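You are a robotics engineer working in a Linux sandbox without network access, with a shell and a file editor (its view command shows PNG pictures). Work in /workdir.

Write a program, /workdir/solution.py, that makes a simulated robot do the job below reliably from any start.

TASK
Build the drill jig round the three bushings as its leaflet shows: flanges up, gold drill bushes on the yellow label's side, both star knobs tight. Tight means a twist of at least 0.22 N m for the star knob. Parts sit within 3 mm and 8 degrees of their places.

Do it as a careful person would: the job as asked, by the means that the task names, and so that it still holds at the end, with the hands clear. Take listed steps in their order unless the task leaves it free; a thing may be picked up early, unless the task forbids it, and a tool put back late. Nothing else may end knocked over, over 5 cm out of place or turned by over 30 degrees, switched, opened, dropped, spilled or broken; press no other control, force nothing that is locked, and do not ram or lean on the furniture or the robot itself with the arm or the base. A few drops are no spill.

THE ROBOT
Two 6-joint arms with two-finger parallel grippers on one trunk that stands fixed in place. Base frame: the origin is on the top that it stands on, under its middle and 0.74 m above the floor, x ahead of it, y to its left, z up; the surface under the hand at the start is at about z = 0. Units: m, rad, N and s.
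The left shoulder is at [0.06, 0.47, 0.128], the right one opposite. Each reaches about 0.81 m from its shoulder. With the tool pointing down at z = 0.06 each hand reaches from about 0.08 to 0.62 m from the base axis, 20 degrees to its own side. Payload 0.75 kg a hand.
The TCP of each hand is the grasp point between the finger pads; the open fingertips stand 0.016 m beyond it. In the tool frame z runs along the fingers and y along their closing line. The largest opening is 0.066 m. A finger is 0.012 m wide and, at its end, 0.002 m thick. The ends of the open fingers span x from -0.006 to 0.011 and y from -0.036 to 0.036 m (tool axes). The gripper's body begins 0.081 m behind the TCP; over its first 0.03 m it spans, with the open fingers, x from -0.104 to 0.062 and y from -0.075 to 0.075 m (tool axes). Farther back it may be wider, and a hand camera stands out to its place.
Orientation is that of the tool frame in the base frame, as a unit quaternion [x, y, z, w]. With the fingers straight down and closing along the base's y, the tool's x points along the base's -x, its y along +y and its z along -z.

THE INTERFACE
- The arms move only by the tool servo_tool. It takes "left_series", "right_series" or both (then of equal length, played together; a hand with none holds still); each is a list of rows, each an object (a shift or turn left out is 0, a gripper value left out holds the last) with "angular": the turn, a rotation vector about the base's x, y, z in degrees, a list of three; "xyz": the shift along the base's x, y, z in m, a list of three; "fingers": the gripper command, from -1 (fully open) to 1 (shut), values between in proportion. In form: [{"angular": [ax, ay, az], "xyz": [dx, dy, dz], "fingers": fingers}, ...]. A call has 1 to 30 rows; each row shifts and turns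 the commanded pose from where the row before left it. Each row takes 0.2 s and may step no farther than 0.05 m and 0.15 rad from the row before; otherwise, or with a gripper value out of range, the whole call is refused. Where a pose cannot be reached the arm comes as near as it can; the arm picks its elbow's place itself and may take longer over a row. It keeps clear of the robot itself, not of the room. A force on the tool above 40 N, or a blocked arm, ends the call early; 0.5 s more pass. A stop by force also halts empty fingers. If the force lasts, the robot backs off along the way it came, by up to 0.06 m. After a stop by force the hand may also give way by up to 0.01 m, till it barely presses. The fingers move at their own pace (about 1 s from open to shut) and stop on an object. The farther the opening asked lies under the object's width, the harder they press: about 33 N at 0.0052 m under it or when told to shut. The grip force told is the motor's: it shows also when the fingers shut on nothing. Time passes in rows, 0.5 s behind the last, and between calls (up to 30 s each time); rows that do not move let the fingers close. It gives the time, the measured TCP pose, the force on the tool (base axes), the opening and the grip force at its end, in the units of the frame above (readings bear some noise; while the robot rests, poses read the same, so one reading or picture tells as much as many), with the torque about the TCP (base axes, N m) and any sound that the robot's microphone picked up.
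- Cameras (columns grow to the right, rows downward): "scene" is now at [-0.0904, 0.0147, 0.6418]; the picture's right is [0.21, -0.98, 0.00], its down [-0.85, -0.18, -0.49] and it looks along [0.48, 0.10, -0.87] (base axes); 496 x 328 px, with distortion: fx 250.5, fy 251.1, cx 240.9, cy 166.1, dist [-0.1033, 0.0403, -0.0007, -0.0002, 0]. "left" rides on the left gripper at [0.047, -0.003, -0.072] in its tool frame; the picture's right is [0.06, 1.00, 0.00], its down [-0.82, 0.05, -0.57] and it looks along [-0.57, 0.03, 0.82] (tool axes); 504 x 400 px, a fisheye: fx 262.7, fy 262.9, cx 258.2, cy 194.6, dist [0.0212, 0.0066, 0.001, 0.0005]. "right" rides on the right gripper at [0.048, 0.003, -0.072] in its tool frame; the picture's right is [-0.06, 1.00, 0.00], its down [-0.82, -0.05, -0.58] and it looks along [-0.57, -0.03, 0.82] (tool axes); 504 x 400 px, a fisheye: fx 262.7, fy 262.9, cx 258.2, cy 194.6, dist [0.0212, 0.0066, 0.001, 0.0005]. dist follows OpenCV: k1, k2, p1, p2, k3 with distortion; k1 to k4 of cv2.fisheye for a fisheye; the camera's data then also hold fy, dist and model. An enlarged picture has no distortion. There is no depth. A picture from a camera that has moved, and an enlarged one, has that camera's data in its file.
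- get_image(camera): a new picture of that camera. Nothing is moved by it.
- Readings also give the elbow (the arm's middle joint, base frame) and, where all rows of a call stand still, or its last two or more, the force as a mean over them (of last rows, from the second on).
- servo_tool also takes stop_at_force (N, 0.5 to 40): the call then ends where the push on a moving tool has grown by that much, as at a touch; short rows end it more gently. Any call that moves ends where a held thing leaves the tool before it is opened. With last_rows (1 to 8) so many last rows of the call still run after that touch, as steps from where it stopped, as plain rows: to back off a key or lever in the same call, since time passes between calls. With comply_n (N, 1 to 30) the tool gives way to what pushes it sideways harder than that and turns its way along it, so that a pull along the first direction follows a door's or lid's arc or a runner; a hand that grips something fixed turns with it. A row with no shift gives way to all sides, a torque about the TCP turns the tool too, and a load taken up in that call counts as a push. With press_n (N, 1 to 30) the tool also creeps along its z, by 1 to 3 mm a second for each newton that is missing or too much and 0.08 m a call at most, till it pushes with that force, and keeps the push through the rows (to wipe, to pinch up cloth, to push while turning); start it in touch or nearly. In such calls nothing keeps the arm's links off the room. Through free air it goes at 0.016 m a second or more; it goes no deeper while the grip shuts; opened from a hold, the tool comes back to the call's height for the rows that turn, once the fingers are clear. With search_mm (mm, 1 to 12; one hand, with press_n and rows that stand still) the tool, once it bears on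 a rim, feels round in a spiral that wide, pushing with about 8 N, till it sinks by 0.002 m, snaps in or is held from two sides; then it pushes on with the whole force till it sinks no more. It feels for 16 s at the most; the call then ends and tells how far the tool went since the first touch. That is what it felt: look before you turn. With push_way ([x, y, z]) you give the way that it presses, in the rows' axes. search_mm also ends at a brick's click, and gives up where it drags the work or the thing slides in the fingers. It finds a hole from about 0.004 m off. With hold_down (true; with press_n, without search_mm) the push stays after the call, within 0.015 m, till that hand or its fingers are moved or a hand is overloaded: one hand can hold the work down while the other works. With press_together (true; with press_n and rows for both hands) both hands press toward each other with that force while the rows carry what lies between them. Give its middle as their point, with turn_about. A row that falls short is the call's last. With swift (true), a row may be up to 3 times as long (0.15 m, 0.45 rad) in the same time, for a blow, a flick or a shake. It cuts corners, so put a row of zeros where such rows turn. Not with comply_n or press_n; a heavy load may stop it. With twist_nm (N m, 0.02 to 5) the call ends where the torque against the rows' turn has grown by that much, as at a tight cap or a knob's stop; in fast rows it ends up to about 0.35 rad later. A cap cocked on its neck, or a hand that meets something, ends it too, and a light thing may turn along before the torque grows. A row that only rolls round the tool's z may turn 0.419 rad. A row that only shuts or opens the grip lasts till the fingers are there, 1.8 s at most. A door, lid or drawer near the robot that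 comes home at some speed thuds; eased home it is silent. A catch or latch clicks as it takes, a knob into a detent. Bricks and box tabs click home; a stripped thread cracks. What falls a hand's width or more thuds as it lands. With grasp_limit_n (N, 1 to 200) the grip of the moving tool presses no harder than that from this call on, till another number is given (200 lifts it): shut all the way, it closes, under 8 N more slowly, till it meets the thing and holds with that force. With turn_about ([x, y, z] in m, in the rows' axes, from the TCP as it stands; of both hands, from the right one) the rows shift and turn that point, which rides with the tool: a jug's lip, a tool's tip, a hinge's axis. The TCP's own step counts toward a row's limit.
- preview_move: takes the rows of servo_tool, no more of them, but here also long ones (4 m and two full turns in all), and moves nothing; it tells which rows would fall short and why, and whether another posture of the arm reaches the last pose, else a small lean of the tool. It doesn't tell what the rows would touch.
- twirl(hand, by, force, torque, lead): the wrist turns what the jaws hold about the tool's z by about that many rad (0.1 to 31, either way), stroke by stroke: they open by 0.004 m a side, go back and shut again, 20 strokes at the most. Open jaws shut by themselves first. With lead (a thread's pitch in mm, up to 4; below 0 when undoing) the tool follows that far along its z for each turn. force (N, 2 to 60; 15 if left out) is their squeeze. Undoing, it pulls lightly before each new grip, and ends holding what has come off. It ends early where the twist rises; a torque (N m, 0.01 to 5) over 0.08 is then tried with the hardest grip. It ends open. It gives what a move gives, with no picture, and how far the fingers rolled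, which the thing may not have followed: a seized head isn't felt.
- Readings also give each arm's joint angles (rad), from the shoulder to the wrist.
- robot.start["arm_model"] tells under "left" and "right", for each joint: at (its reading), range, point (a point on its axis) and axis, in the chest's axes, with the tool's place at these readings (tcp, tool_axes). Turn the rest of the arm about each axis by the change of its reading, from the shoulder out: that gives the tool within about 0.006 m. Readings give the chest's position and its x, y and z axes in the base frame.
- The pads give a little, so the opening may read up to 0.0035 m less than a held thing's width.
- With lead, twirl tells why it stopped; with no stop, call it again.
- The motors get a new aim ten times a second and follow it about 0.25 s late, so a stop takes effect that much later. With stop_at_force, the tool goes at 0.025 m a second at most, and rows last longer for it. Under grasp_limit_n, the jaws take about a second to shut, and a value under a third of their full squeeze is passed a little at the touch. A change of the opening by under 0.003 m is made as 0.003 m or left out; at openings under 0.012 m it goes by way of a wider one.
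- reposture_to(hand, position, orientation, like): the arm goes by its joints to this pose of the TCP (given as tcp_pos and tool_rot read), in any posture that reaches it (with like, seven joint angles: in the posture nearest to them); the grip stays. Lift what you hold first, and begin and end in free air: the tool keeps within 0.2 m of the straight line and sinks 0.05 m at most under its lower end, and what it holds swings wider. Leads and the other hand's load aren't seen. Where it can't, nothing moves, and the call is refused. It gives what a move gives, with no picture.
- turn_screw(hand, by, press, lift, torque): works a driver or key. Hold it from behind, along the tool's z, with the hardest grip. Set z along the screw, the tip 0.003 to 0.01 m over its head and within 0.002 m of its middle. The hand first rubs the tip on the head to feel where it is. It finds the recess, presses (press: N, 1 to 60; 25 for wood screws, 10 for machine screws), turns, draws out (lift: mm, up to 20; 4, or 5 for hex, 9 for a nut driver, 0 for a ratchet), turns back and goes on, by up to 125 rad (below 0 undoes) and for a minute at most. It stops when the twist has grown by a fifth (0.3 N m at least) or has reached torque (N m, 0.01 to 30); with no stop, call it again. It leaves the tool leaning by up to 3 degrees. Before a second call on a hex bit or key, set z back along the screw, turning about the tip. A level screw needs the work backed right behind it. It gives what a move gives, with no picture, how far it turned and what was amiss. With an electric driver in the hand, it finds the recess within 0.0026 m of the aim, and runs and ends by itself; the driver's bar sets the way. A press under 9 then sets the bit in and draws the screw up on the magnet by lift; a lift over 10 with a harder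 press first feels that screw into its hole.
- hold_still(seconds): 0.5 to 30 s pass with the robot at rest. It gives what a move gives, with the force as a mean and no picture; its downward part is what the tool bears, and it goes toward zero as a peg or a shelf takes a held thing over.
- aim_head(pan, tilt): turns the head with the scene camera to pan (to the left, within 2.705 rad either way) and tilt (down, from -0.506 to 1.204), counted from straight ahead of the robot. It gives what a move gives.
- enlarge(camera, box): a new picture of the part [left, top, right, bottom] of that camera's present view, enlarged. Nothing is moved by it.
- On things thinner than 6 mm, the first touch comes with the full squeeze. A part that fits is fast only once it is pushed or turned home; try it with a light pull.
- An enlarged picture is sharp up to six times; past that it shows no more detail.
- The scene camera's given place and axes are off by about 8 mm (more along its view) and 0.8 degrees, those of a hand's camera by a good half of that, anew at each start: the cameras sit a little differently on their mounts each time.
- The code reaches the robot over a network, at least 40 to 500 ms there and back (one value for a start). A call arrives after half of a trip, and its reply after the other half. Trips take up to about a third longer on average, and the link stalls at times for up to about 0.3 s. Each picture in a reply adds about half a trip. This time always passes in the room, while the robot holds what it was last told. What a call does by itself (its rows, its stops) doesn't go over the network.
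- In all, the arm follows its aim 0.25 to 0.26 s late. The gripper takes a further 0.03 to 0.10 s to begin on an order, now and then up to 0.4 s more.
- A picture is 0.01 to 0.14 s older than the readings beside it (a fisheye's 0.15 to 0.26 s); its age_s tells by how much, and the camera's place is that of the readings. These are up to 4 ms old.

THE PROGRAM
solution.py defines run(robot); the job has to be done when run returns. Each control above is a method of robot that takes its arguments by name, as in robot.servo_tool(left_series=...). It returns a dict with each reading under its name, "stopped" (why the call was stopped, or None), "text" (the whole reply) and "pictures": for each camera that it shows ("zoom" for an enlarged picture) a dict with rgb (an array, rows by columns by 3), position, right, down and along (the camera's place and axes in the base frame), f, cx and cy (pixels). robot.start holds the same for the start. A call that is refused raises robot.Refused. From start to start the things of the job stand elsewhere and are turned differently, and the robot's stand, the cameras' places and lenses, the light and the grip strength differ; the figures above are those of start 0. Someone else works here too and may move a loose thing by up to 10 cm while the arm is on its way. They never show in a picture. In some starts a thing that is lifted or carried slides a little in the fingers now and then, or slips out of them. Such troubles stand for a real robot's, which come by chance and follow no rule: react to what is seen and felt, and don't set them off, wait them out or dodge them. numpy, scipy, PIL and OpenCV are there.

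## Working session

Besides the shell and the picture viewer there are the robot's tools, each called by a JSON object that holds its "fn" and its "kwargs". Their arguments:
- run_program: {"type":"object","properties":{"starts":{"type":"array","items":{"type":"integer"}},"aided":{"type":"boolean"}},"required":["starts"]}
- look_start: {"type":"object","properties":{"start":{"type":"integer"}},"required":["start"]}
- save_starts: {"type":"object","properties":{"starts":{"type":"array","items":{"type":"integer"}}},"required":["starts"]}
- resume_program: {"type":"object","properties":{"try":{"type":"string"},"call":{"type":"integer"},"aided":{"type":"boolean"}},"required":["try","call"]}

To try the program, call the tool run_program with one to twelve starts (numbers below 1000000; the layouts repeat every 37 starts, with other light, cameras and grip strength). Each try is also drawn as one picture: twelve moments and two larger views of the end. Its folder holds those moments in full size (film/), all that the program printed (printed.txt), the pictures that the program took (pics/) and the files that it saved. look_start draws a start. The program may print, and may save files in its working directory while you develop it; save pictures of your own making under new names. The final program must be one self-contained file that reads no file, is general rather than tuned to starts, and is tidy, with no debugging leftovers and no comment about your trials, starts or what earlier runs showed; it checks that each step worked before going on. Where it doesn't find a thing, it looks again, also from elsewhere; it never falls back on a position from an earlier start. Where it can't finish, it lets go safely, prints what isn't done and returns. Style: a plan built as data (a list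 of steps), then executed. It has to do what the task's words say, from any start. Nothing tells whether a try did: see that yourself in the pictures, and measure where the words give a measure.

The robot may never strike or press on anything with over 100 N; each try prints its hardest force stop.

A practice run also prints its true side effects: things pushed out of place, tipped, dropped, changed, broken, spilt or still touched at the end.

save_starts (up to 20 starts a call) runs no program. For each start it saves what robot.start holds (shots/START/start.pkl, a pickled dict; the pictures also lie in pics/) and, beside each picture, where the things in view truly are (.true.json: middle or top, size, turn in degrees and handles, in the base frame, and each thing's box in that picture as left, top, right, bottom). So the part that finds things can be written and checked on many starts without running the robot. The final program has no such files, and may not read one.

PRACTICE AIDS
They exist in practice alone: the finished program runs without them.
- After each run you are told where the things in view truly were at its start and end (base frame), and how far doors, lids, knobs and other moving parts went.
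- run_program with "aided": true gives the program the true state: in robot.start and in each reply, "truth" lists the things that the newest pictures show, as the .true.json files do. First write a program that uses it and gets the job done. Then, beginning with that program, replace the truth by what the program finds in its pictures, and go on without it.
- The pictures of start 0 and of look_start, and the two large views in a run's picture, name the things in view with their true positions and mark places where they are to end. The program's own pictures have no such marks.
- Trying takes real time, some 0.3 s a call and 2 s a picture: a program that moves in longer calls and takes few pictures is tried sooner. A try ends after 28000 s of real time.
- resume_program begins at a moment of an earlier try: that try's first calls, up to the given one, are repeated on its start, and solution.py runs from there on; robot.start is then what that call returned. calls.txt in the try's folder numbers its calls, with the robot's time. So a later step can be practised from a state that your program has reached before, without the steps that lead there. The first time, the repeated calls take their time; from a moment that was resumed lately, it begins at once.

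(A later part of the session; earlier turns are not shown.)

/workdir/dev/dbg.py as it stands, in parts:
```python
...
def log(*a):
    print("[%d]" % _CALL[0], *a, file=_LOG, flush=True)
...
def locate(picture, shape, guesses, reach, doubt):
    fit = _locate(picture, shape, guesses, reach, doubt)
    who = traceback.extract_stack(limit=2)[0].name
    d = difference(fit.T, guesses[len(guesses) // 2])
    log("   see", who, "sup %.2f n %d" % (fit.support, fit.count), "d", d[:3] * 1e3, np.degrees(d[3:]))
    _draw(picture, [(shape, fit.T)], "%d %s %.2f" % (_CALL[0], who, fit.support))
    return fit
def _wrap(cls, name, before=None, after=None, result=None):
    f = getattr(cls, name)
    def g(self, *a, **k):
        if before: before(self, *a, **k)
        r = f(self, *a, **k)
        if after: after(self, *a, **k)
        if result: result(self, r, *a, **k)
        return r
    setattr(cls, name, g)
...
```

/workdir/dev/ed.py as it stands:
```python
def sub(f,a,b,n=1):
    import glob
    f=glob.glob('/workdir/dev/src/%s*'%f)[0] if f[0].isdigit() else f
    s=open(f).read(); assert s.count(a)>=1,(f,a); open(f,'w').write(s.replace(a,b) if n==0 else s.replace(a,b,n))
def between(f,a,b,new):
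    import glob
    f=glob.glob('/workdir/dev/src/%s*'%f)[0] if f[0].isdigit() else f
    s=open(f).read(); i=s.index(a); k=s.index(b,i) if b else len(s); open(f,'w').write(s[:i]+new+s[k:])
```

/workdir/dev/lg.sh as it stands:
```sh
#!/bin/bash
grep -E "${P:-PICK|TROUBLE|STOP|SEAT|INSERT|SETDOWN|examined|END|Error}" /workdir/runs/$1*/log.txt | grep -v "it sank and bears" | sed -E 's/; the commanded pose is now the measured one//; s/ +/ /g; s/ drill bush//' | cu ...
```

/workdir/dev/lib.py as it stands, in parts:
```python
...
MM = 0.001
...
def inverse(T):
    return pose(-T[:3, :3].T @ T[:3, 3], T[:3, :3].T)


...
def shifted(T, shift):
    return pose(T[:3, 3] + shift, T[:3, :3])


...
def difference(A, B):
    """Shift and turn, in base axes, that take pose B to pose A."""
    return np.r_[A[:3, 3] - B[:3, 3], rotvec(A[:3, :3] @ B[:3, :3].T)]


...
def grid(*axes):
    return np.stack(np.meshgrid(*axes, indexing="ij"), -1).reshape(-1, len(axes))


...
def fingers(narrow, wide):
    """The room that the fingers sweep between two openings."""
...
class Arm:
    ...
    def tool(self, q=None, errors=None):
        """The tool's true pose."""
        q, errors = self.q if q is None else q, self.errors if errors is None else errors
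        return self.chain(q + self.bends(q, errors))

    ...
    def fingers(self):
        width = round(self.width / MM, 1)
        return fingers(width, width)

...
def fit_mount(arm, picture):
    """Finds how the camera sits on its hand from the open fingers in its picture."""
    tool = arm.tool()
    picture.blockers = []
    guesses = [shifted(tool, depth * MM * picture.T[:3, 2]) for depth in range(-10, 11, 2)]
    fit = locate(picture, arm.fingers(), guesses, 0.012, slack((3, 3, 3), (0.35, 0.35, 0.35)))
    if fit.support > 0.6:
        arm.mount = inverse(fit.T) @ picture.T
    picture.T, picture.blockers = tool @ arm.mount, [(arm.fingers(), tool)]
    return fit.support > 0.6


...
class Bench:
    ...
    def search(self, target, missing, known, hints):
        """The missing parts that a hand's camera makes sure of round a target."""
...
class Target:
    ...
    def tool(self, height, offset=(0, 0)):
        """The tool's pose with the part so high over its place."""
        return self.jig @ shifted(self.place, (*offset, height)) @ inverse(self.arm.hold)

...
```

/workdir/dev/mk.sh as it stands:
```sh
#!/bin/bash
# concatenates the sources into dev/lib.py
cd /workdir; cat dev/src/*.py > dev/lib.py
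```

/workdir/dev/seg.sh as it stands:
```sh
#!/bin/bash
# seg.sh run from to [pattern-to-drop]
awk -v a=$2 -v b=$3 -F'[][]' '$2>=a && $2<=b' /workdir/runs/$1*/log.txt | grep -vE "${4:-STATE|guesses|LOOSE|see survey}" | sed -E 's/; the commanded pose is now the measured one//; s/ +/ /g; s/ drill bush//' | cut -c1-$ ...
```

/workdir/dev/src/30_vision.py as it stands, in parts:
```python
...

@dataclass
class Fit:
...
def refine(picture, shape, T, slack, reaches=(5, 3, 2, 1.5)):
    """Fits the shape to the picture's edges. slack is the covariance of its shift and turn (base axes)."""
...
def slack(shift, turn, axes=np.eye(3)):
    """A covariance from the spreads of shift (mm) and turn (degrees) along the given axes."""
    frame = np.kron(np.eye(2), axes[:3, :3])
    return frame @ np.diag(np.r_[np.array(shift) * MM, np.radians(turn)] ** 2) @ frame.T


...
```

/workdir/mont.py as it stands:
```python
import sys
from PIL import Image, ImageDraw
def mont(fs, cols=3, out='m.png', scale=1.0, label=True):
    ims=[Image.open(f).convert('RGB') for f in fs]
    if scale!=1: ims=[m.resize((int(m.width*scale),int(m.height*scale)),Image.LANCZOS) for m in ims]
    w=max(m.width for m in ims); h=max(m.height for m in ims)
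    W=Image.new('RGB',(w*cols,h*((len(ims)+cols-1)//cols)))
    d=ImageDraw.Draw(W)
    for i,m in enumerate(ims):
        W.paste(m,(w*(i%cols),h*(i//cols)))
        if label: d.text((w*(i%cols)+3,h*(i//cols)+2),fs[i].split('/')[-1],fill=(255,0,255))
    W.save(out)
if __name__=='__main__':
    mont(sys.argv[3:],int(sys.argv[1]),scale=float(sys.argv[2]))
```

```bash
cd /workdir/dev; cat > e.py <<'EOF'
from ed import *
between('45', '    guesses = [shifted(tool, depth', '@dataclass', '''    across, doubt = range(-12, 13, 4), slack((3, 3, 3), (0.35, 0.35, 0.35))
    layers = [[shifted(tool, picture.T[:3, :3] @ shift * MM) for shift in grid(across, across, [depth])]
              for depth in range(-18, 19, 3)]
    fit = max((locate(picture, arm.fingers(), guesses, 0.003, doubt) for guesses in layers), key=lambda fit: fit.support)
    if fit.support > 0.85:
        arm.mount = inverse(fit.T) @ picture.T
    picture.T, picture.blockers = tool @ arm.mount, [(arm.fingers(), tool)]
    return fit.support > 0.85


''')
sub('dbg.py', '''    d = difference(fit.T, guesses[len(guesses) // 2])
''', '''    d = difference(fit.T, guesses[len(guesses) // 2])
    if who == "<genexpr>": return fit
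''')
sub('dbg.py', '''def _wrap(cls''', '''_fit_mount = fit_mount
def fit_mount(arm, picture):
    m = arm.mount; r = _fit_mount(arm, picture)
    log("   MOUNT", r, "%.2f" % refine(picture, arm.fingers(), arm.tool(), slack((.1,) * 3, (.01,) * 3), (1.5,)).support if 0 else "", (m[:3, :3].T @ difference(arm.mount, m)[:3] * 1e3).round()); return r
def _wrap(cls''')
EOF
python3 e.py; bash mk.sh; grep -n "black" /workdir/runs/040_start13/log.txt | grep PICK | head -3 | cut -c1-60; P="PICK|TROUBLE|STOP|SEAT|INSERT|SETDOWN|examined|END|Error|PRESS 1" N=400 W=150 ./lg.sh 040_start13 | awk '/PICK.*black/{f=1} f' | head -70
```

```text
687:[636] PICK t=1060 right black drill bush at [431. -14.  
770:[715] PICK t=1183 right black drill bush at [432. -15.  
852:[795] PICK t=1336 right black drill bush at [232. -91.  
[636] PICK t=1060 right black at [431. -14. 11.] pitch 0 lean -0.50 yaw 120 -> [354. 16. 61.] cost 2.73 open 31
[641] examined black [431. -13. 11.] 0 0.74 -> 0.90
[660] PRESS 12 {} at [61.65 17.34 65.35] tilt [-0. -0.78] yaw -105.0 F [-3. -1. 12.]
[660] INSERT False [62. 18. 61.] at [61.65 17.34 65.35] tilt [-0. -0.78] yaw -105.0 F [-3. -1. 12.]
[671] PRESS 10 {'search_mm': 5} at [61.58 17.77 65.38] tilt [-0.06 -0.98] yaw -104.9 F [ 0. -0. 3.]
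[674] PRESS 12 {} at [61.56 17.86 65.23] tilt [ 0.08 -1.02] yaw -105.0 F [-3. 0. 13.]
[674] INSERT False [62. 18. 61.] at [61.56 17.86 65.23] tilt [ 0.08 -1.02] yaw -105.0 F [-3. 0. 13.]
[685] PRESS 10 {'search_mm': 5} at [62.97 18.54 65.96] tilt [-0.11 -0.97] yaw -105.1 F [-0. -1. 3.]
[688] PRESS 12 {} at [62.72 18.43 65.78] tilt [-0.11 -1.06] yaw -104.8 F [-2. -1. 12.]
[688] INSERT False [62. 18. 61.] at [62.72 18.43 65.78] tilt [-0.11 -1.06] yaw -104.8 F [-2. -1. 12.]
[688] TROUBLE the black did not go home
[690] SETDOWN
[715] PICK t=1183 right black at [432. -15. 11.] pitch 0 lean -0.50 yaw 120 -> [355. 80. 61.] cost 2.81 open 31
[720] examined black [431. -14. 11.] 0 0.75 -> 0.89
[738] servo_tool STOP: None ['the right tool went since the first touch: [-0.0006, -0.0003, -0.0013]']
[738] PRESS 10 {'search_mm': 5} at [-1.63 20.06 65.64] tilt [ 0.97 -0.67] yaw -58.7 F [ -7. -13. 9.]
[741] PRESS 12 {} at [-1.73 20.12 65.53] tilt [ 0.78 -0.31] yaw -59.8 F [ -6. -11. 18.]
[741] INSERT False [ 0. 18. 61.] at [-1.73 20.12 65.53] tilt [ 0.78 -0.31] yaw -59.8 F [ -6. -11. 18.]
[752] servo_tool STOP: None ['the right tool went since the first touch: [-0.0011, -0.0004, -0.0002]']
[752] PRESS 10 {'search_mm': 5} at [-0.91 19.64 66.84] tilt [ 0.98 -1.83] yaw -58.6 F [ 6. 11. 10.]
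[755] PRESS 12 {} at [-0.95 19.81 66.67] tilt [ 0.83 -0.78] yaw -60.1 F [-5. -7. 16.]
[755] INSERT False [ 0. 18. 61.] at [-0.95 19.81 66.67] tilt [ 0.83 -0.78] yaw -60.1 F [-5. -7. 16.]
[767] PRESS 12 {} at [-0.21 19.64 66.81] tilt [ 0.36 -0.55] yaw -60.2 F [-2. -2. 13.]
[767] INSERT False [ 0. 18. 61.] at [-0.21 19.64 66.81] tilt [ 0.36 -0.55] yaw -60.2 F [-2. -2. 13.]
[767] TROUBLE the black did not go home
[769] SETDOWN
[795] PICK t=1336 right black at [232. -91. 11.] pitch 0 lean 0.25 yaw -105 -> [356. 18. 61.] cost 0.74 open 31
[800] examined black [232. -90. 12.] 0 0.74 -> 0.71
[816] PRESS 10 {'search_mm': 5} at [56.51 21.2 65.42] tilt [ 2.35 -0.14] yaw -179.9 F [3. 5. 1.]
[819] PRESS 12 {} at [54.86 22.32 65.14] tilt [ 1.64 -0.78] yaw 179.7 F [ 2. 1. 20.]
[819] INSERT True [62. 18. 61.] at [54.86 22.32 65.14] tilt [ 1.64 -0.78] yaw 179.7 F [ 2. 1. 20.]
[825] SEAT black 0.19 [ 3.41 2.26 -1.99] 0.0
[825] TROUBLE the black was not seen in its seat
[845] examined black [436. 11. 20.] 0 0.51 -> 0.00
[846] examined black [388. 209. 78.] 90 0.32 -> 0.32
[850] examined black [431. 15. 20.] 0 0.51 -> 0.00
[857] examined black [395. 28. 21.] 0 0.51 -> 0.00
[881] examined black [622. 608. 6.] 90 0.34 -> 0.00
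[882] examined black [632. 551. 9.] 90 0.33 -> 0.00
[883] examined black [627. 529. 11.] 180 0.32 -> 0.00
[884] examined black [632. 531. 3.] 180 0.30 -> 0.00
[894] examined black [ 160. -540. 5.] 90 0.31 -> 0.00
[897] PICK t=1517 right black at [432. -16. 11.] pitch 0 lean -0.50 yaw 120 -> [220. -20. 0.] cost 2.37 open 31
[902] examined black [432. -15. 11.] 0 0.73 -> 0.89
[907] SETDOWN
[917] PICK t=1564 left black at [220. -20. 10.] pitch 0 lean 0.00 yaw 30 -> [353. 141. 61.] cost 0.36 open 31
[925] examined black [221. -20. 9.] 0 0.73 -> 0.78
[941] INSERT True [-62. 18. 61.] at [-62.07 18.1 62.57] tilt [-0.01 -0.11] yaw -14.9 F [-1. -1. 17.]
[946] SEAT black 0.63 [0.24 0.48 0.63] -0.0
[946] PICK t=1608 right black at [ 303. -346. 11.] pitch 0 lean 0.25 yaw -165 -> [355. 19. 61.] cost 0.94 open 31
[953] examined black [ 303. -343. 12.] 0 0.73 -> 0.72
[975] servo_tool STOP: None ['the right tool went since the first touch: [-0.0001, -0.0032, -0.001]']
[975] PRESS 10 {'search_mm': 5} at [62.47 18.48 81.08] tilt [-0.33 0.23] yaw 132.1 F [-1. -3. 11.]
[975] INSERT False [62. 18. 61.] at [62.47 18.48 81.08] tilt [-0.33 0.23] yaw 132.1 F [-1. -3. 11.]
[979] TROUBLE the black was not seen in the fingers
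[981] SETDOWN
[1017] examined black [-20. 385. 9.] 0 0.33 -> 0.00
[1024] examined black [390. 208. 83.] 90 0.41 -> 0.30
[1038] examined black [623. 609. 6.] 90 0.33 -> 0.00
[1039] examined black [619. 556. -4.] 90 0.31 -> 0.00
[1040] examined black [613. 540. -5.] 90 0.30 -> 0.00
[1062] SEAT black 0.17 [-1.78 3.59 -0.13] 0.0
[1065] SEAT black 0.23 [ 4.27 -1.62 0.67] -0.0
[1065] PICK t=1824 right black at [ 304. -345. 10.] pitch 0 lean -0.25 yaw 165 -> [355. 16. 61.] cost 1.26 open 31
[1071] examined black [ 303. -342. 13.] 0 0.75 -> 0.90
[1093] PRESS 10 {'search_mm': 5} at [55.13 12.87 62.19] tilt [-1.69 0.71] yaw 0.4 F [4. 4. 6.]
[1093] INSERT True [62. 18. 61.] at [55.13 12.87 62.19] tilt [-1.69 0.71] yaw 0.4 F [4. 4. 6.]
[1099] SEAT black 0.21 [-0.31 3.22 0.07] -0.0
[1099] TROUBLE the black was not seen in its seat
[1122] examined black [616. 512. 8.] 90 0.40 -> 0.38
```

```bash
cd /workdir/dev; N=40 ./seg.sh 040_start13 641 662; N=40 ./seg.sh 040_start13 800 825; ls /workdir/runs/040_start13/o0{6,8}*.jpg | tr '\n' ' ' | sed 's#/workdir/runs/040_start13/##g'
```

```text
[641] see examine sup 0.90 n 316 d [ 0.17 1.27 -1.32] [ 0.54 0.25 -0.07]
[641] examined black [431. -13. 11.] 0 0.74 -> 0.90
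[642] spread 31.0 -> 30.8 0.1
[643] move z 49.0 err [-0.2 -0.65 2.66] [ 0.08 -0.23 0.46] F [-1. 1. 1.]
[644] move z 27.1 err [0.79 0.53 2.37] [ 0.21 -0.05 0.02] F [0. 1. 3.]
[645] move z 27.1 err [ 1.07 -0.37 1.2 ] [-0.11 -0.28 0.09] F [2. 1. 2.]
[646] spread 0.0 -> 13.7 25.5
[647] move z 50.1 err [-1.55 -1.22 -2.99] [-0.44 0.25 -0.33] F [-0. -1. -3.]
[650] affirm [-0. -1. 0. 0. -0. -0.] bias [-1. -4. 2. -4. -1. 1.] 0.8 s
[651] see sight_jig sup 0.67 n 270 d [2.55 0.86 0.33] [-0.16 -0.35 -0.05]
[652] see best sup 0.55 n 298 d [ 0.3 -0.17 4.3 ] [ 0.21 -0.08 -0.17]
[652] hold [6.04 0.15 9.81] axis [27.19 0.49] 
[653] move z 115.8 err [ 1.38 0.09 -1.82] [-0.08 0.06 0.15] F [1. 2. 1.]
[654] see sight_jig sup 0.65 n 358 d [ 0.03 0.16 -0.94] [-0.11 -0.24 -0.05]
[655] move z 106.5 err [-0.44 0.53 -0.31] [-0.05 -0.09 0.04] F [1. 2. 4.]
[656] move z 101.5 err [-1.22 -0.15 0.23] [-0.08 0.14 -0.14] F [0. 2. 2.]
[657] move z 97.5 err [-0.93 0.59 0.83] [0.03 0.07 0.07] F [1. 2. 3.]
[658] move z 86.5 err [-0.5 0.34 2.16] [-0.03 -0.18 0.11] F [-2. 5. 13.]
[659] move z 80.5 err [-0.18 0.14 8.1 ] [ 0.11 -0.53 0.02] F [-4. 2. 17.]
[659] PRESS from at [61.57 17.33 65.36] tilt [-0. -0.78] yaw -105.0 F [-4. 2. 17.]
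[660] PRESS 12 {} at [61.65 17.34 65.35] tilt [-0. -0.78] yaw -105.0 F [-3. -1. 12.]
[660] INSERT False [62. 18. 61.] at [61.65 17.34 65.35] tilt [-0. -0.78] yaw -105.0 F [-3. -1. 12.]
[661] affirm [ 0. -0. -0. -0. 0. -0.] bias [ 1. -2. -2. 2. -0. -0.] 0.8 s
[800] see examine sup 0.71 n 288 d [-0.48 1.14 -0.35] [-0.01 -0.01 0. ]
[800] examined black [232. -90. 12.] 0 0.74 -> 0.71
[801] spread 31.0 -> 30.4 0.3
[802] move z 55.9 err [-0.82 0.35 0.58] [-0.05 0.12 -0.04] F [1. 0. 3.]
[803] move z 31.7 err [0.3 0.52 0.5 ] [ 0.27 -0.23 -0. ] F [1. 1. 2.]
[804] spread 0.0 -> 13.7 24.8
[805] move z 56.9 err [-0.92 -2.46 -2. ] [-0.19 -0.03 -0.23] F [ 0. 0. -4.]
[807] affirm BIG [-1. 3. -5. -0. 2. -0.] bias [ 1. -4. 3. 1. -2. -1.] 0.7 s
[808] see sight_jig sup 0.73 n 549 d [-0.89 -2.29 0.21] [-0.2 -0.23 -0.13]
[809] see best sup 0.56 n 435 d [-0.11 0.36 1.11] [ 0.5 -0.13 0.08]
[809] hold [ 3.78 0.14 11.29] axis [-14.03 -0.1 ] 
[810] move z 121.9 err [0.33 1.2 4.54] [ 0.51 -0.29 0.09] F [7. 9. 1.]
[811] see sight_jig sup 0.70 n 752 d [-0.55 0.73 0.44] [-0.08 0.04 0.01]
[812] move z 113.9 err [-0.16 -0.8 -1.92] [-0.07 -0.1 0. ] F [-3. -4. -0.]
[813] move z 108.9 err [-0.97 -1.31 -0.63] [-0.41 0.34 0.04] F [-1. -2. 0.]
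[814] move z 104.9 err [0.95 0.93 2.24] [ 0.15 -0.07 -0.24] F [5. 6. 0.]
[815] move z 93.9 err [1.24 3.38 7.3 ] [ 0.97 -0.25 -0.4 ] F [ 2. 4. 15.]
[815] PRESS from at [58.54 19.31 71.82] tilt [ 0.89 -0.22] yaw 179.6 F [ 2. 4. 15.]
[816] servo_tool STOP: stopped in row 4 (right hand): it sank and bears again, or is held from two sides ['the right tool went since the first touch: [0.0021, 0.001, -0.0
[816] PRESS 10 {'search_mm': 5} at [56.51 21.2 65.42] tilt [ 2.35 -0.14] yaw -179.9 F [3. 5. 1.]
[817] affirm [ 0. 0. -0. 0. 2. 0.] bias [-1. -6. 4. -2. -2. -2.] 0.7 s
[818] move z 87.9 err [1.3 3.28 6.88] [ 1.16 -0.33 -0.11] F [-5. -7. 6.]
[818] PRESS from at [57.15 20.86 65.39] tilt [ 1.08 -0.3 ] yaw 179.9 F [-5. -7. 6.]
[819] PRESS 12 {} at [54.86 22.32 65.14] tilt [ 1.64 -0.78] yaw 179.7 F [ 2. 1. 20.]
[819] INSERT True [62. 18. 61.] at [54.86 22.32 65.14] tilt [ 1.64 -0.78] yaw 179.7 F [ 2. 1. 20.]
[819] release at [54.86 22.32 65.14] tilt [ 1.64 -0.78] yaw 179.7 F [ 2. 1. 20.]
[820] spread 25.3 -> 25.0 0.1
[821] affirm [-0. 0. -0. -0. -0. -0.] bias [-1. -6. 4. -2. -2. -2.] 0.8 s
[822] move z 111.4 err [-0.28 0.39 0.43] [ 0.16 -0.03 -0.01] F [-1. -1. -3.]
[824] see sight_seat sup 0.65 n 656 d [ 0.48 -0.08 1.71] [-0.12 -0.31 0.04]
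[825] see sight_seat sup 0.19 n 60 d [ 2.3 -3.4 -1.97] [ 0.02 -0.06 0.02]
[825] SEAT black 0.19 [ 3.41 2.26 -1.99] 0.0
[825] TROUBLE the black was not seen in its seat
o0606.jpg o0607.jpg o0614.jpg o0622.jpg o0623.jpg o0625.jpg o0635.jpg o0636.jpg o0641.jpg o0651.jpg o0652.jpg o0654.jpg o0663.jpg o0664.jpg o0666.jpg o0677.jpg o0678.jpg o0680.jpg o0695.jpg o0800.jpg o0808.jpg o0809.jpg o0811.jpg o0824.jpg o0825.jpg o0838.jpg o0845.jpg o0846.jpg o0850.jpg o0857.jpg o0881.jpg o0882.jpg o0883.jpg o0884.jpg o0894.jpg o0897.jpg 
```

```bash
cd /workdir/dev; R=/workdir/runs/040_start13; python3 /workdir/mont.py 3 1 $R/o0809.jpg $R/o0811.jpg $R/o0824.jpg $R/o0825.jpg $R/o0652.jpg $R/o0654.jpg; N=60 ./seg.sh 040_start13 1071 1099 | grep -v affirm | tail -22
```

```text
[1082] see sight_jig sup 0.75 n 387 d [0.54 0.23 0.44] [-0.04 -0.2 0. ]
[1083] move z 111.8 err [-0.18 1.83 3.04] [ 0.58 -0.16 0.24] F [1. 5. 8.]
[1084] move z 106.8 err [0.61 3.99 6.56] [ 1.33 -0.31 -0. ] F [ 4. 9. 13.]
[1085] move z 102.8 err [0.93 4.77 9.56] [ 1.73 -0.63 -0.23] F [ 3. 7. 15.]
[1086] move z 108.8 err [1.45 1.02 4.48] [ 0.9 -0.48 -0.18] F [-2. -1. 11.]
[1087] move z 104.8 err [0.85 1.49 8.19] [ 0.87 -0.68 0.15] F [ 1. 2. 14.]
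[1088] move z 102.3 err [ 0.81 1.64 10.58] [ 0.94 -0.58 -0.11] F [ 2. 6. 17.]
[1089] move z 108.8 err [0.84 0.55 4.27] [ 0.64 -0.53 -0.17] F [-2. -3. 10.]
[1090] move z 104.8 err [0.37 0.63 8.18] [ 0.76 -0.19 -0.12] F [ 2. 5. 16.]
[1091] move z 102.3 err [-0.03 2.17 9.74] [ 1.02 -0.53 0.35] F [ 3. 6. 17.]
[1092] move z 91.8 err [-2.25 5.1 7.18] [ 1.02 -0.5 0.45] F [ 4. 10. 17.]
[1092] PRESS from at [56.82 15.61 71.72] tilt [ 0.98 -0.71] yaw 0.5 F [ 4. 10. 17.]
[1093] servo_tool STOP: stopped in row 4 (right hand): it sank and bears again, or is held from two sides ['the right tool went since the first touch: [-0.0019, 0.0031, -
[1093] PRESS 10 {'search_mm': 5} at [55.13 12.87 62.19] tilt [-1.69 0.71] yaw 0.4 F [4. 4. 6.]
[1093] INSERT True [62. 18. 61.] at [55.13 12.87 62.19] tilt [-1.69 0.71] yaw 0.4 F [4. 4. 6.]
[1093] release at [55.13 12.87 62.19] tilt [-1.69 0.71] yaw 0.4 F [4. 4. 6.]
[1094] spread 23.3 -> 23.4 0.1
[1096] move z 109.5 err [ -0.54 -5.17 -10.99] [-1.55 0.69 -0.31] F [-3. -4. -3.]
[1098] see sight_seat sup 0.67 n 455 d [-0.83 -0.46 0.54] [-0.19 0.06 -0.04]
[1099] see sight_seat sup 0.21 n 93 d [3.22 0.36 0.07] [-0.01 0.11 -0.03]
[1099] SEAT black 0.21 [-0.31 3.22 0.07] -0.0
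[1099] TROUBLE the black was not seen in its seat
```

View /workdir/dev/m.png

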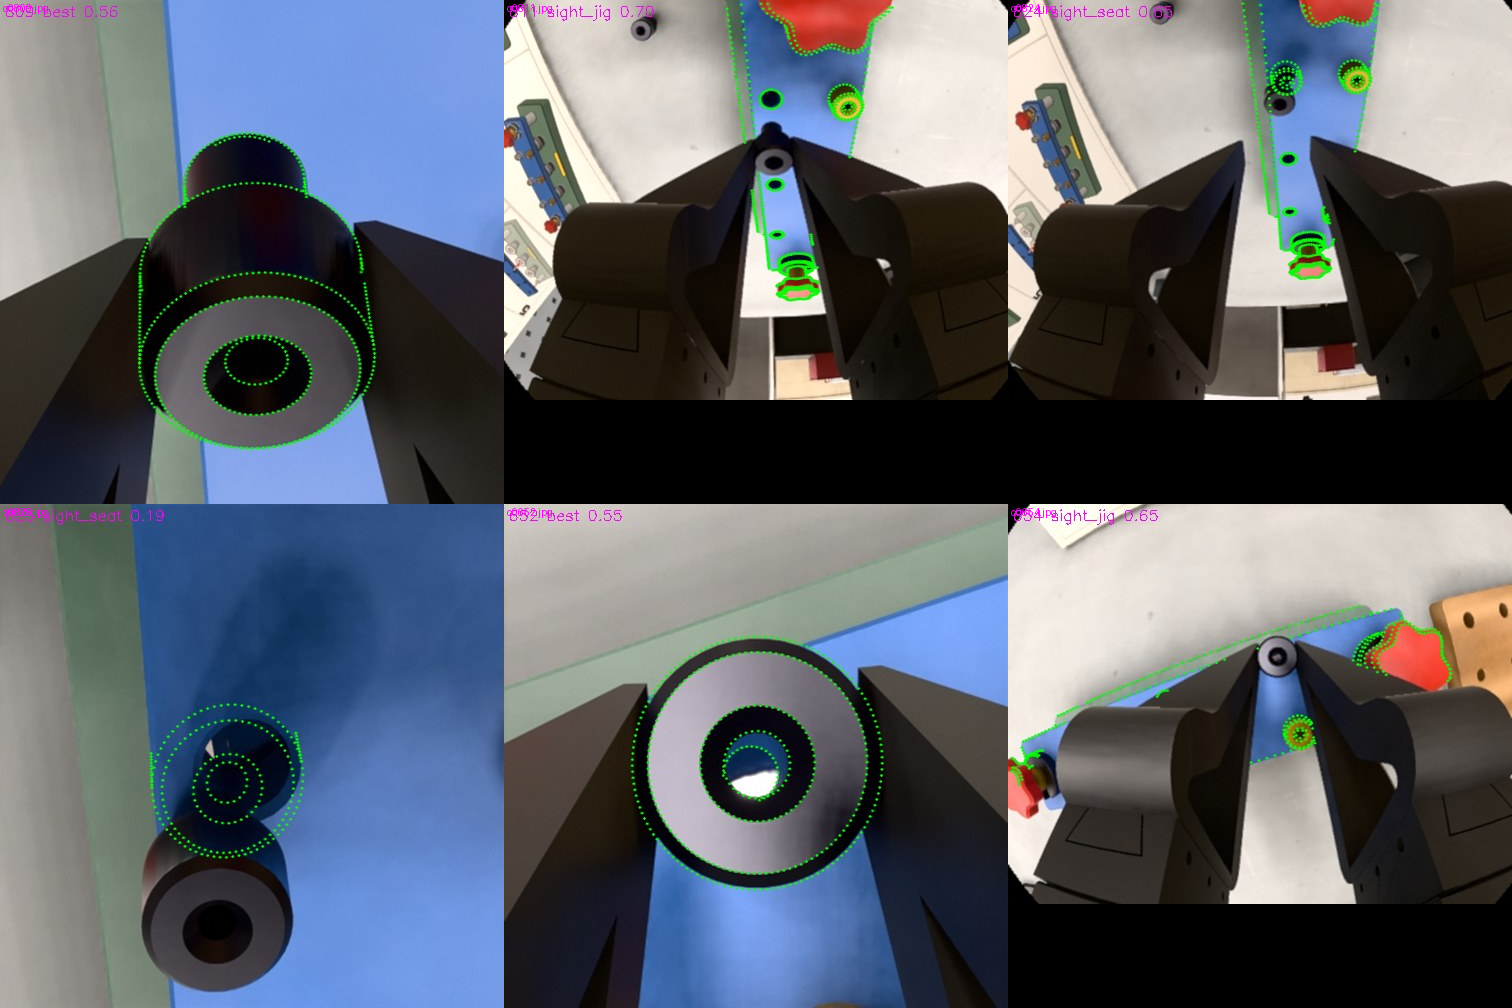

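```bash
cd /workdir/dev; cat src/35_survey.py; N=30 W=400 ./seg.sh 040_start13 826 860 "STATE|see |affirm|move|spread"
```

```text
# ---------------------------------------------------------------- finding things

def sharpened(robot, camera, wide, points, counts, focal=800.0):
    """The part of a picture that shows the points, stitched from so many enlargements across and down."""
    pixels, tiles = np.clip(wide.pixels(points), 0, wide.size), []
    xs, ys = (np.linspace(a, b, n + 1) for a, b, n in zip(pixels.min(0), pixels.max(0), counts))
    for (left, right), (top, bottom) in itertools.product(zip(xs, xs[1:]), zip(ys, ys[1:])):
        corners = np.clip([left - 3, top - 3, right + 3, bottom + 3], 0, np.tile(wide.size, 2))
        tiles.append(Picture(robot.enlarge(camera=camera, box=[int(v) for v in corners])["pictures"]["zoom"], wide.T))
    picture = stitch(wide, tiles, focal)
    picture.blockers = list(wide.blockers)
    return picture


def stitch(wide, tiles, focal):
    """One picture from enlarged tiles, each brought to the exposure of the wide picture."""
    boxes = [(np.array([[0, 0], tile.size]) - tile.centre) * focal / tile.f for tile in tiles]
    low, high = np.min(boxes, (0, 1)), np.max(boxes, (0, 1))
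    rgb = np.zeros((*(high - low).astype(int)[::-1], 3), np.uint8)
    for tile, corners in zip(tiles, boxes):
        own = grid(*(np.arange(10, n - 10, 12) for n in tile.size))
        same = np.clip(wide.pixels(tile.T[:3, 3] + tile.rays(own)), 0, wide.size - 1).astype(int)
        gain = np.median((wide.rgb[same[:, 1], same[:, 0]] + 1.0) / (tile.rgb[own[:, 1], own[:, 0]] + 1.0), 0)
        warp = np.c_[np.diag(focal / tile.f), corners[0] - low]
        cv2.warpAffine(np.uint8(np.minimum(tile.rgb * gain, 255)), warp, rgb.shape[1::-1], rgb, cv2.INTER_LINEAR,
                       cv2.BORDER_TRANSPARENT)
    right, down, along, position = wide.told[:3].T
    return Picture({"rgb": rgb, "f": focal, "cx": -low[0], "cy": -low[1], "position": position,
                    "right": right, "down": down, "along": along}, wide.T)


def colours(picture):
    """Masks of the colours, judged against the grey bench."""
    bench = picture.pixels(grid(np.linspace(0.1, 0.5, 30), np.linspace(-0.45, 0.45, 40), [0]))
    x, y = bench[picture.holds(bench)].astype(int).T
    light, redness, blueness = np.moveaxis(picture.tones - np.median(picture.tones[y, x], 0), -1, 0)
    return {"green": (redness < -0.12) & (blueness < 0.12),
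            "blue": (blueness > 0.25) & (redness < -0.1),
            "wood": (redness > 0.15) & (blueness < -0.25),
            "beige": (redness > 0.05) & (blueness < -0.12),
            "red": redness > 0.55,
            "gold": (redness < 0.55) & (blueness < -0.35),
            "black": (light < -0.3) & (np.abs(redness) < 0.3) & (np.abs(blueness) < 0.4),
            "grey": (np.abs(redness) < 0.2) & (np.abs(blueness) < 0.3)}


def share(picture, mask, points):
    """The share of the points that show on the mask."""
    pixels = picture.pixels(points)
    x, y = np.round(pixels[picture.holds(pixels)]).astype(int).T
    return mask[y, x].mean() if len(x) else 0.0


def find_large(picture, kind, mask, mark, turns):
    """Finds a large thing from a patch of its colour, which lies about the point mark of its frame."""
    closed = cv2.morphologyEx(np.uint8(mask), cv2.MORPH_CLOSE, np.ones((3, 3)))
    _, patches, stats, _ = cv2.connectedComponentsWithStats(closed)
    guesses = []
    for patch in 1 + np.argsort(-stats[1:, cv2.CC_STAT_AREA])[:8]:
        spots = picture.on_level(np.argwhere(patches == patch)[:, ::-1], mark[2])[:, :2]
        centre, sides, angle = cv2.minAreaRect(np.float32(spots))
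        if 0.08 < max(sides) < 0.4 and norm(centre) < 0.9:
            along = np.radians(angle + 90 * (sides[1] > sides[0]))
            for turn, twist in itertools.product(turns, (-0.06, -0.03, 0, 0.03, 0.06)):
                T = standing(*centre, mark[2], along + turn + twist) @ pose(-np.array(mark))
                guesses.append(slide_onto(picture, kind.shape, T, 0.03))
    guesses.sort(key=lambda guess: -guess[1])
    fits = [refine(picture, kind.shape, T, slack((5, 5, 6), (1, 1, 2))) for T, _ in guesses[:3]]
    return max(fits, key=lambda fit: fit.support, default=Fit(pose()))


def label_side(picture, gold, T):
    """The base's pose with its label on the side where yellow shows, or None."""
    label = grid(np.linspace(-28, 28, 15), np.linspace(-37, -27, 5), [24]) * MM
    poses = [T, T @ standing(0, 0, 0, np.pi)]
    shares = [share(picture, gold, moved(T, label)) for T in poses]
    return poses[np.argmax(shares)] if abs(shares[0] - shares[1]) > 0.25 else None


def resting(kind, spot, level, pitch=0.0, yaw=0.0):
    """The pose of a thing that rests on a level with its middle over the spot and its top leaning towards yaw."""
    T = standing(*spot[:2], 0, yaw) @ pose(turn=(0, pitch, 0)) @ pose(-kind.shape.middle)
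    return shifted(T, UP * (level + 0.3 * MM - moved(T, kind.shape.skin)[:, 2].min()))


def level_under(spot, things):
    """The height of the highest slab under a spot, or of the bench."""
    slabs = [(SOLE if thing.kind is BASE else thing.kind.shape, thing.T) for thing in things
             if thing.kind in (BASE, RACK, PLATE)]
    return max([T[2, 3] + slab.height for slab, T in slabs
                if (np.abs(moved(inverse(T), spot)[:2]) < slab.half).all()], default=0.0)


def attitudes(kind):
    """The pitches and yaws to try for a kind."""
    for pitch in kind.pitches:
        period = 360 // len(kind.alike)
        for yaw in range(0, 360, 20) if pitch % 180 else range(0, period, 15):
            yield np.radians(pitch), np.radians(yaw)


def busy_spots(picture, known):
    """Pixels round which there are curved edges that no known thing explains, strongest first."""
    contrast = norm(cv2.morphologyEx(picture.tones, cv2.MORPH_GRADIENT, np.ones((3, 3))))
    field = picture.edge_field(1) * np.minimum(contrast / 0.3, 1)
    for thing in known:
        for x, y in np.round(picture.outline(thing.kind.shape, thing.T, 1)[1]).astype(int):
            field[y - 3:y + 4, x - 3:x + 4] = 0
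    size = picture.pixel_size(picture.on_level(picture.size / 2, 0))
    strength, real, imaginary = (cv2.GaussianBlur(np.float32(part), (0, 0), 7 * MM / size)
                                 for part in (np.abs(field), field.real, field.imag))
    busy = strength - np.hypot(real, imaginary)
    peaks = np.argwhere((busy == cv2.dilate(busy, np.ones((int(14 * MM / size),) * 2))) & (busy > 0.025))
    return peaks[np.argsort(-busy[tuple(peaks.T)]), ::-1]


def judge(picture, masks, kind, T):
    """Fits a resting thing to the picture and scores it by its edges all round and by its colour."""
    shape = kind.shape
    T = refine(picture, shape, T, slack((2, 2, 0.5), (0.5, 0.5, 8)), (2.5, 1.5)).T
    _, pixels, normals = picture.outline(shape, T, 1.5)
    eye = moved(inverse(T), picture.T[:3, 3])
    across = pixels + np.array([-1, 0, 1])[:, None, None] * normals * 0.8
    x, y = np.round(across).astype(int).T
    match = (picture.edge_field(1)[y, x].T * (normals @ [1, -1j]) ** 2).real.max(0)
    rays = picture.rays(np.vstack([pixels + 1.5 * normals, pixels - 1.5 * normals])) @ T[:3, :3]
    weight = np.where(shape.hides(eye + 2 * rays, eye).reshape(2, -1).all(0), 0.3, 1)
    facing = unit(pixels - picture.pixels(moved(T, shape.middle))) @ arc(1, 0, 0.75)[0][:, :2].T
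    facing = np.maximum(facing, 0) ** 4 * weight[:, None]
    edges = np.sqrt(np.maximum(match @ facing / (facing.sum(0) + 0.5), 0)).mean() ** 2
    skin = shape.skin[(shape.skin[:, 2] > kind.painted[0] * MM) & (shape.skin[:, 2] < kind.painted[1] * MM)]
    skin = skin[::len(skin) // 300 + 1]
    skin = skin[~shape.hides(skin + 0.5 * MM * unit(eye - skin), eye)]
    colour = min(1.0, share(picture, masks[kind.colour], moved(T, skin)) / 0.7)
    return Thing(kind, T, edges * colour * (1 if lean_of(T) < 0.2 else 0.95))


def guesses_at(picture, masks, pixel, kinds, known, reach):
    """For each kind and pitch, the best fit near a pixel."""
    found = []
    for kind in kinds:
        spot = picture.on_level(pixel, kind.shape.middle[2])
        if share(picture, masks[kind.colour], spot + grid(*[np.linspace(-reach, reach, 9)] * 2, [0])) < 0.04:
            continue
        level = level_under(picture.on_level(pixel, kind.shape.middle[2] + 0.012), known)
        spot = picture.on_level(pixel, kind.shape.middle[2] + level)
        for _, turns in itertools.groupby(attitudes(kind), lambda turn: turn[0]):
            tries = [slide_onto(picture, kind.shape, resting(kind, spot, level, *turn), reach) for turn in turns]
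            tries.sort(key=lambda result: -result[1])
            found.append(max((judge(picture, masks, kind, T) for T, _ in tries[:3]), key=lambda thing: thing.score))
    return found


def clash(a, b):
    """Whether two things would take up the same room."""
    if (a.kind is PLATE) != (b.kind is PLATE):
        return False
    return norm(a.middle - b.middle) < 0.75 * sum(t.kind.shape.high[0] for t in (a, b))


def twins(picture, a, b):
    """Whether two things of a kind are one and the same in the picture."""
    eye = picture.T[:3, 3]
    way = unit(a.middle - eye)
    return a.kind is b.kind and norm(np.cross(b.middle - eye, way)) < a.kind.shape.high[0]


def find_small(picture, kinds, known, centre, reach):
    """Guesses at the small parts that lie within reach (in x and y) of a centre and are not known yet."""
    masks, guesses = colours(picture), []
    for pixel in busy_spots(picture, known):
        spot = picture.on_level(pixel, 0.012)
        explained = any(t.score > 0.6 and norm(picture.pixels(t.middle) - pixel) * picture.pixel_size(spot)
                        < t.kind.shape.high[0] for t in guesses + known if t.kind in SMALL)
        near = (np.abs(spot[:2] - centre[:2]) < reach).all()
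        if near and not explained and on_bench(spot) and picture.visible(spot[None])[0]:
            guesses += guesses_at(picture, masks, pixel, kinds, known, 0.014)
    return [guess for guess in guesses if picture.visible(guess.middle[None])[0] and not any(
        twins(picture, guess, thing) or thing.score > 0.9 and clash(guess, thing) for thing in known)]


def on_bench(spot):
    return -0.1 < spot[0] < 0.64 and abs(spot[1]) < 0.63


def likeliest(guesses, wanted):
    """The best of the guesses, at most as many of each kind as wanted."""
    found = []
    for guess in sorted(guesses, key=lambda t: -t.score * t.kind.width ** 0.15):
        if (guess.score > 0.4 and sum(t.kind is guess.kind for t in found) < wanted[guess.kind]
                and not any(clash(guess, t) for t in found)):
            found.append(guess)
    return found
[838] guesses [0. 0.] 130
[841] guesses [0.08 0.15 0.01] 
[844] guesses [0.48 0.15 0.01] black [396. 209. 79.] 90 0.32
[845] examined black [436. 11. 20.] 0 0.51 -> 0.00
[846] examined black [388. 209. 78.] 90 0.32 -> 0.32
[849] guesses [0.28 0.15 0.01] 
[850] examined black [431. 15. 20.] 0 0.51 -> 0.00
[856] guesses [ 0.48 -0.15 0.01] 
[857] examined black [395. 28. 21.] 0 0.51 -> 0.00
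[860] guesses [ 0.28 -0.15 0.01] 
```

```bash
cd /workdir/dev; cat > i1.py <<'EOF'
import re,glob,sys,numpy as np,collections
D=collections.defaultdict(list)
for f in sorted(glob.glob('/workdir/runs/0[3-9]*/log.txt')):
    kind=None; srch=0; g=0
    for l in open(f):
        m=re.search(r'PICK t=\d+ (\w+) (.*?) at .* lean (\S+)',l)
        if m: kind=m[2]; lean=float(m[3]); srch=0
        m=re.search(r'spread 0.0 -> \S+ (\S+)',l)
        if m: g=float(m[1])
        if 'search_mm' in l and 'PRESS' in l: srch=1
        m=re.search(r'INSERT (\w+) \[(.*?)\] at \[(.*?)\]',l)
        if m:
            e=np.array(m[3].split(),float)-np.array(m[2].split(),float)
            D[kind].append((m[1]=='True',np.hypot(*e[:2]),e[2],srch,g,lean,f.split('/')[3],l.split(']')[0][1:])); srch=0
for k,v in D.items():
    a=np.array([x[:6] for x in v],float); ok=a[:,0]>0
    print(k,len(a),'false',(~ok).sum(),'searched %.2f'%a[:,3].mean(),'lat',np.percentile(a[ok,1],[50,90,100]).round(1),'z',np.percentile(a[ok,2],[0,50,90,100]).round(1))
    if k not in('plate','star knob'):
        for x in v:
            if not x[0] or x[1]>3 : print('     ',x[6],x[7],x[0],'lat %.1f z %.1f s%d grip %.0f lean %.2f'%x[1:6])
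EOF
python3 i1.py
```

```text
spigot 66 false 1 searched 0.08 lat [0.9 1.2 3.2] z [-1.8  0.6  1.   4.1]
      033_start0 107 False lat 3.6 z 5.5 s0 grip 32 lean -0.50
      033_start0 121 True lat 3.2 z 4.1 s1 grip 32 lean -0.50
bushing 69 false 3 searched 0.06 lat [1.  1.8 8.6] z [-5.8  0.2  1.1  1.8]
      030_start0 620 False lat 5.0 z 15.0 s0 grip 33 lean 0.25
      030_start0 631 False lat 8.3 z 16.6 s1 grip 33 lean 0.25
      030_start0 645 False lat 10.0 z 16.6 s1 grip 33 lean 0.25
      035_start17 133 True lat 8.6 z -5.8 s1 grip 20 lean -0.50
pillar 37 false 0 searched 0.19 lat [0.7 1.7 2.2] z [-1.   1.4  1.8  2.2]
plate 19 false 0 searched 0.00 lat [1.2 1.5 1.8] z [-0.2  2.1 13.8 21.3]
washer 37 false 0 searched 0.03 lat [0.9 1.6 6.5] z [-0.6  1.2  2.   2.5]
      040_start2 348 True lat 6.5 z -0.6 s1 grip 28 lean 0.00
star knob 34 false 0 searched 0.00 lat [2.  3.4 6.9] z [ 4.1  7.2  8.2 12.7]
gold drill bush 39 false 0 searched 0.31 lat [0.9 1.3 5. ] z [-0.5  1.4  2.5  4.7]
      030_start6 571 True lat 5.0 z 4.7 s1 grip 30 lean -0.25
      040_start5 650 True lat 3.8 z 1.0 s1 grip 33 lean -0.25
black drill bush 47 false 9 searched 0.34 lat [0.7 1.6 8.6] z [-1.1  1.5  3.   5.1]
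      033_start0 998 False lat 1.0 z 5.1 s0 grip 33 lean 0.25
      033_start0 1010 False lat 0.9 z 4.8 s0 grip 33 lean 0.25
      040_start13 660 False lat 0.7 z 4.3 s0 grip 26 lean -0.50
      040_start13 674 False lat 0.5 z 4.2 s1 grip 26 lean -0.50
      040_start13 688 False lat 0.8 z 4.8 s1 grip 26 lean -0.50
      040_start13 741 False lat 2.7 z 4.5 s1 grip 25 lean -0.50
      040_start13 755 False lat 2.0 z 5.7 s1 grip 25 lean -0.50
      040_start13 767 False lat 1.7 z 5.8 s0 grip 25 lean -0.50
      040_start13 819 True lat 8.3 z 4.1 s1 grip 25 lean 0.25
      040_start13 975 False lat 0.7 z 20.1 s1 grip 25 lean 0.25
      040_start13 1093 True lat 8.6 z 1.2 s1 grip 24 lean -0.25
      040_start5 731 True lat 3.2 z 1.7 s1 grip 32 lean -0.25
```

```bash
cd /workdir/dev; N=16 ./seg.sh 035_start17 127 140; echo; N=18 ./seg.sh 040_start2 341 354; echo; N=18 ./seg.sh 030_start6 564 577; echo;  N=18 ./seg.sh 040_start5 643 656
```

```text
[127] move z 110.3 err [-0.49 -0.08 1.06] [-0.09 -0.32 -0.07] F [-2. 3. -1.]
[128] see sight_jig sup 0.74 n 442 d [-0.11 0.58 0.1 ] [0.15 0.07 0.04]
[129] move z 100.4 err [-0.26 -0.61 4.22] [-0.15 -0.08 0.08] F [-0. -2. 1.]
[130] move z 95.4 err [-0.42 -0.13 2.03] [-0.18 0.04 0.24] F [ 0. -1. 1.]
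[131] move z 91.4 err [0.46 0.08 0.58] [-0.17 0.08 0.3 ] F [ 1. -1. 2.]
[132] move z 80.4 err [-0.44 -1.74 6.04] [-0.45 -0.19 -0.2 ] F [ 2. -1. 4.]
[132] PRESS from at [60.18 0.51 52.31] tilt [0.31 0.11] yaw -15.2 F [ 2. -1. 4.]
[133] servo_tool STOP: stopped in row 4 (left hand): it sank and bears again, or is held from two sides ['the left tool went since the first touch: [-0.0006, -0.0056, -0.
[133] PRESS 10 {'search_mm': 5} at [53.51 1.28 28.21] tilt [0.73 0.05] yaw -13.3 F [ 3. -3. 4.]
[133] INSERT True [62. 0. 34.] at [53.51 1.28 28.21] tilt [0.73 0.05] yaw -13.3 F [ 3. -3. 4.]
[133] release at [53.51 1.28 28.21] tilt [0.73 0.05] yaw -13.3 F [ 3. -3. 4.]
[134] spread 54.7 -> 54.6 0.0
[136] move z 82.2 err [ 0.09 -0.51 -0.38] [ 0.12 -0.01 -0.14] F [ 0. -0. -3.]
[138] see sight_seat sup 0.65 n 608 d [ 0.45 -0.54 2.21] [-0.03 0. 0.03]
[139] see sight_seat sup 0.90 n 538 d [-0.3 1.09 -0.83] [-0.06 0.09 -0. ]
[139] SEAT bushing 0.90 [ 1.11 0.22 -0.83] -0.0

[341] see best sup 0.54 n 356 d [-0.19 0.47 0.74] [-0.17 -0.53 0.04]
[341] hold [ 4.68 0.17 11.46] axis [ 0.53 -0.05] 
[342] move z 127.9 err [-0.79 0.2 4.13] [ 0.04 -0.06 0.08] F [ 5. -7. 0.]
[343] see sight_jig sup 0.68 n 221 d [0.11 0.37 0.71] [-0.08 -0.04 -0.16]
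[344] move z 121.0 err [ 0.12 0.84 -2.42] [0.42 0.21 0.18] F [ 2. -1. 2.]
[345] move z 116.0 err [0.6 0.68 0.98] [ 0. -0.09 -0.34] F [ 6. -10. 2.]
[346] move z 112.0 err [ 0.66 -0.57 0.31] [-0.07 -0.08 0.11] F [ 1. -2. 3.]
[347] move z 101.0 err [-0.06 -1.13 6.01] [-0.62 -0.17 -0.28] F [ 6. -9. 1.]
[347] PRESS from at [-113.98 -0.12 88.57] tilt [-0.7 -0.2] yaw -90.3 F [ 6. -9. 1.]
[348] servo_tool STOP: None ['the left tool went since the first touch: [0.0059, -0.0007, -0.0018]']
[348] PRESS 10 {'search_mm': 5} at [-112.69 6.07 71.39] tilt [-2.7 -1.92] yaw -90.5 F [ 5. -3. 16.]
[348] INSERT True [-115. 0. 72.] at [-112.69 6.07 71.39] tilt [-2.7 -1.92] yaw -90.5 F [ 5. -3. 16.]
[348] release at [-112.69 6.07 71.39] tilt [-2.7 -1.92] yaw -90.5 F [ 5. -3. 16.]
[349] spread 44.8 -> 44.6 0.5
[350] affirm [-0. -0. -1. 0. 1. -0.] bias [ 0. -3. 4. 1. -2. 0.] 0.9 s
[351] move z 110.2 err [0.32 0.13 0.25] [-0.28 -0.19 0.12] F [ 0. 1. -3.]
[353] see sight_seat sup 0.58 n 338 d [-0.27 -0.15 0.37] [-0.1 -0.14 0.06]
[354] see sight_seat sup 0.55 n 206 d [ 4.31 -0.54 1.03] [-0.01 0. 0.15]

[564] move z 114.4 err [-0.37 0. -0.1 ] [ 0.21 0.16 -0.31] F [2. 2. 2.]
[565] move z 109.4 err [-0.15 0.45 1.05] [0.14 0.08 0.01] F [1. 1. 2.]
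[566] move z 105.4 err [0.5 0.23 3.15] [-0.01 -0.15 0.29] F [ 2. 6. -0.]
[567] move z 94.4 err [-0.01 0.62 8.25] [ 0.68 -0.38 0.09] F [6. 9. 5.]
[567] PRESS from at [ -0.8 -18.12 73.82] tilt [ 0.52 -0.48] yaw 0.1 F [6. 9. 5.]
[568] servo_tool STOP: stopped in row 4 (right hand): it sank and bears again, or is held from two sides ['the right tool went since the first touch: [0.0003, 0.0028, -0.
[568] PRESS 10 {'search_mm': 5} at [ -4.44 -17.56 67.07] tilt [ 2.67 -1.06] yaw 0.1 F [-2. -5. -1.]
[570] move z 88.4 err [0.22 2.38 7.69] [ 1.02 -0.36 0.04] F [ -4. -10. 4.]
[570] PRESS from at [ -4.04 -17.61 67.25] tilt [ 0.86 -0.45] yaw 0.0 F [ -4. -10. 4.]
[571] PRESS 12 {} at [ -5.03 -17.57 65.7 ] tilt [ 1.04 -0.56] yaw -0.0 F [-1. -2. 14.]
[571] INSERT True [ 0. -18. 61.] at [ -5.03 -17.57 65.7 ] tilt [ 1.04 -0.56] yaw -0.0 F [-1. -2. 14.]
[571] release at [ -5.03 -17.57 65.7 ] tilt [ 1.04 -0.56] yaw -0.0 F [-1. -2. 14.]
[572] spread 25.5 -> 25.2 0.1
[574] move z 109.6 err [ 0.73 -0.1 2.72] [ 0.12 -0.03 -0.19] F [-1. -3. -3.]
[576] see sight_seat sup 0.70 n 511 d [-0.74 0.13 0.5 ] [0.08 0.45 0.15]
[577] see sight_seat sup 0.68 n 280 d [ 0.14 -0.89 1.44] [-0.11 0.02 0.08]
[577] SEAT gold 0.68 [0.89 0.13 1.44] 0.1
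[577] PICK t=1217 left gold at [179. -26. 11.] pitch 0 lean 0.00 yaw 90 -> [312. 143. 61.] cost 0.34 open 31

[643] move z 110.3 err [-0.95 -0.37 2.39] [ 0.04 0.24 -0.08] F [ 5. 10. 1.]
[644] move z 105.3 err [-0.19 -0.47 -0.17] [-0.1 0.14 -0.24] F [-0. -2. 2.]
[645] move z 101.3 err [ 0.18 0.53 -0.46] [-0.16 0.17 -0.13] F [-1. -1. 1.]
[646] move z 90.3 err [0.52 2.3 8.34] [ 0.6 -0.12 0.16] F [ 1. -2. 14.]
[646] PRESS from at [-64.26 -17.56 71.48] tilt [ 0.63 -0.2 ] yaw 15.2 F [ 1. -2. 14.]
[647] servo_tool STOP: stopped in row 4 (right hand): it sank and bears again, or is held from two sides ['the right tool went since the first touch: [-0.0009, 0.0008, -0
[647] PRESS 10 {'search_mm': 5} at [-65.57 -18.76 63.28] tilt [1.5 0.15] yaw 15.4 F [3. 4. 5.]
[648] affirm [0. 0. 0. 0. 0. 0.] bias [ 1. -3. 1. -2. 1. 1.] 0.9 s
[649] move z 84.3 err [-0.2 1.98 6.23] [ 0.89 0.04 -0.13] F [ -5. -10. 4.]
[649] PRESS from at [-65.45 -18.6 63.37] tilt [ 0.92 -0.04] yaw 14.9 F [ -5. -10. 4.]
[650] PRESS 12 {} at [-65.78 -18.41 62.03] tilt [ 0.92 -0.26] yaw 14.9 F [-2. -7. 17.]
[650] INSERT True [-62. -18. 61.] at [-65.78 -18.41 62.03] tilt [ 0.92 -0.26] yaw 14.9 F [-2. -7. 17.]
[650] release at [-65.78 -18.41 62.03] tilt [ 0.92 -0.26] yaw 14.9 F [-2. -7. 17.]
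[651] spread 25.7 -> 25.5 0.0
[652] affirm [ 0. 0. -0. 0. -0. 0.] bias [ 1. -3. 1. -2. 1. 1.] 0.9 s
[653] move z 108.4 err [0.89 0.42 0.75] [ 0.19 -0.22 0.08] F [ 2. 3. -2.]
[655] see sight_seat sup 0.68 n 746 d [-0.17 -0.15 -0.61] [-0.01 -0.18 -0.11]
[656] see sight_seat sup 0.71 n 286 d [0.23 0.41 1.44] [-0.26 0.15 -0.09]
```

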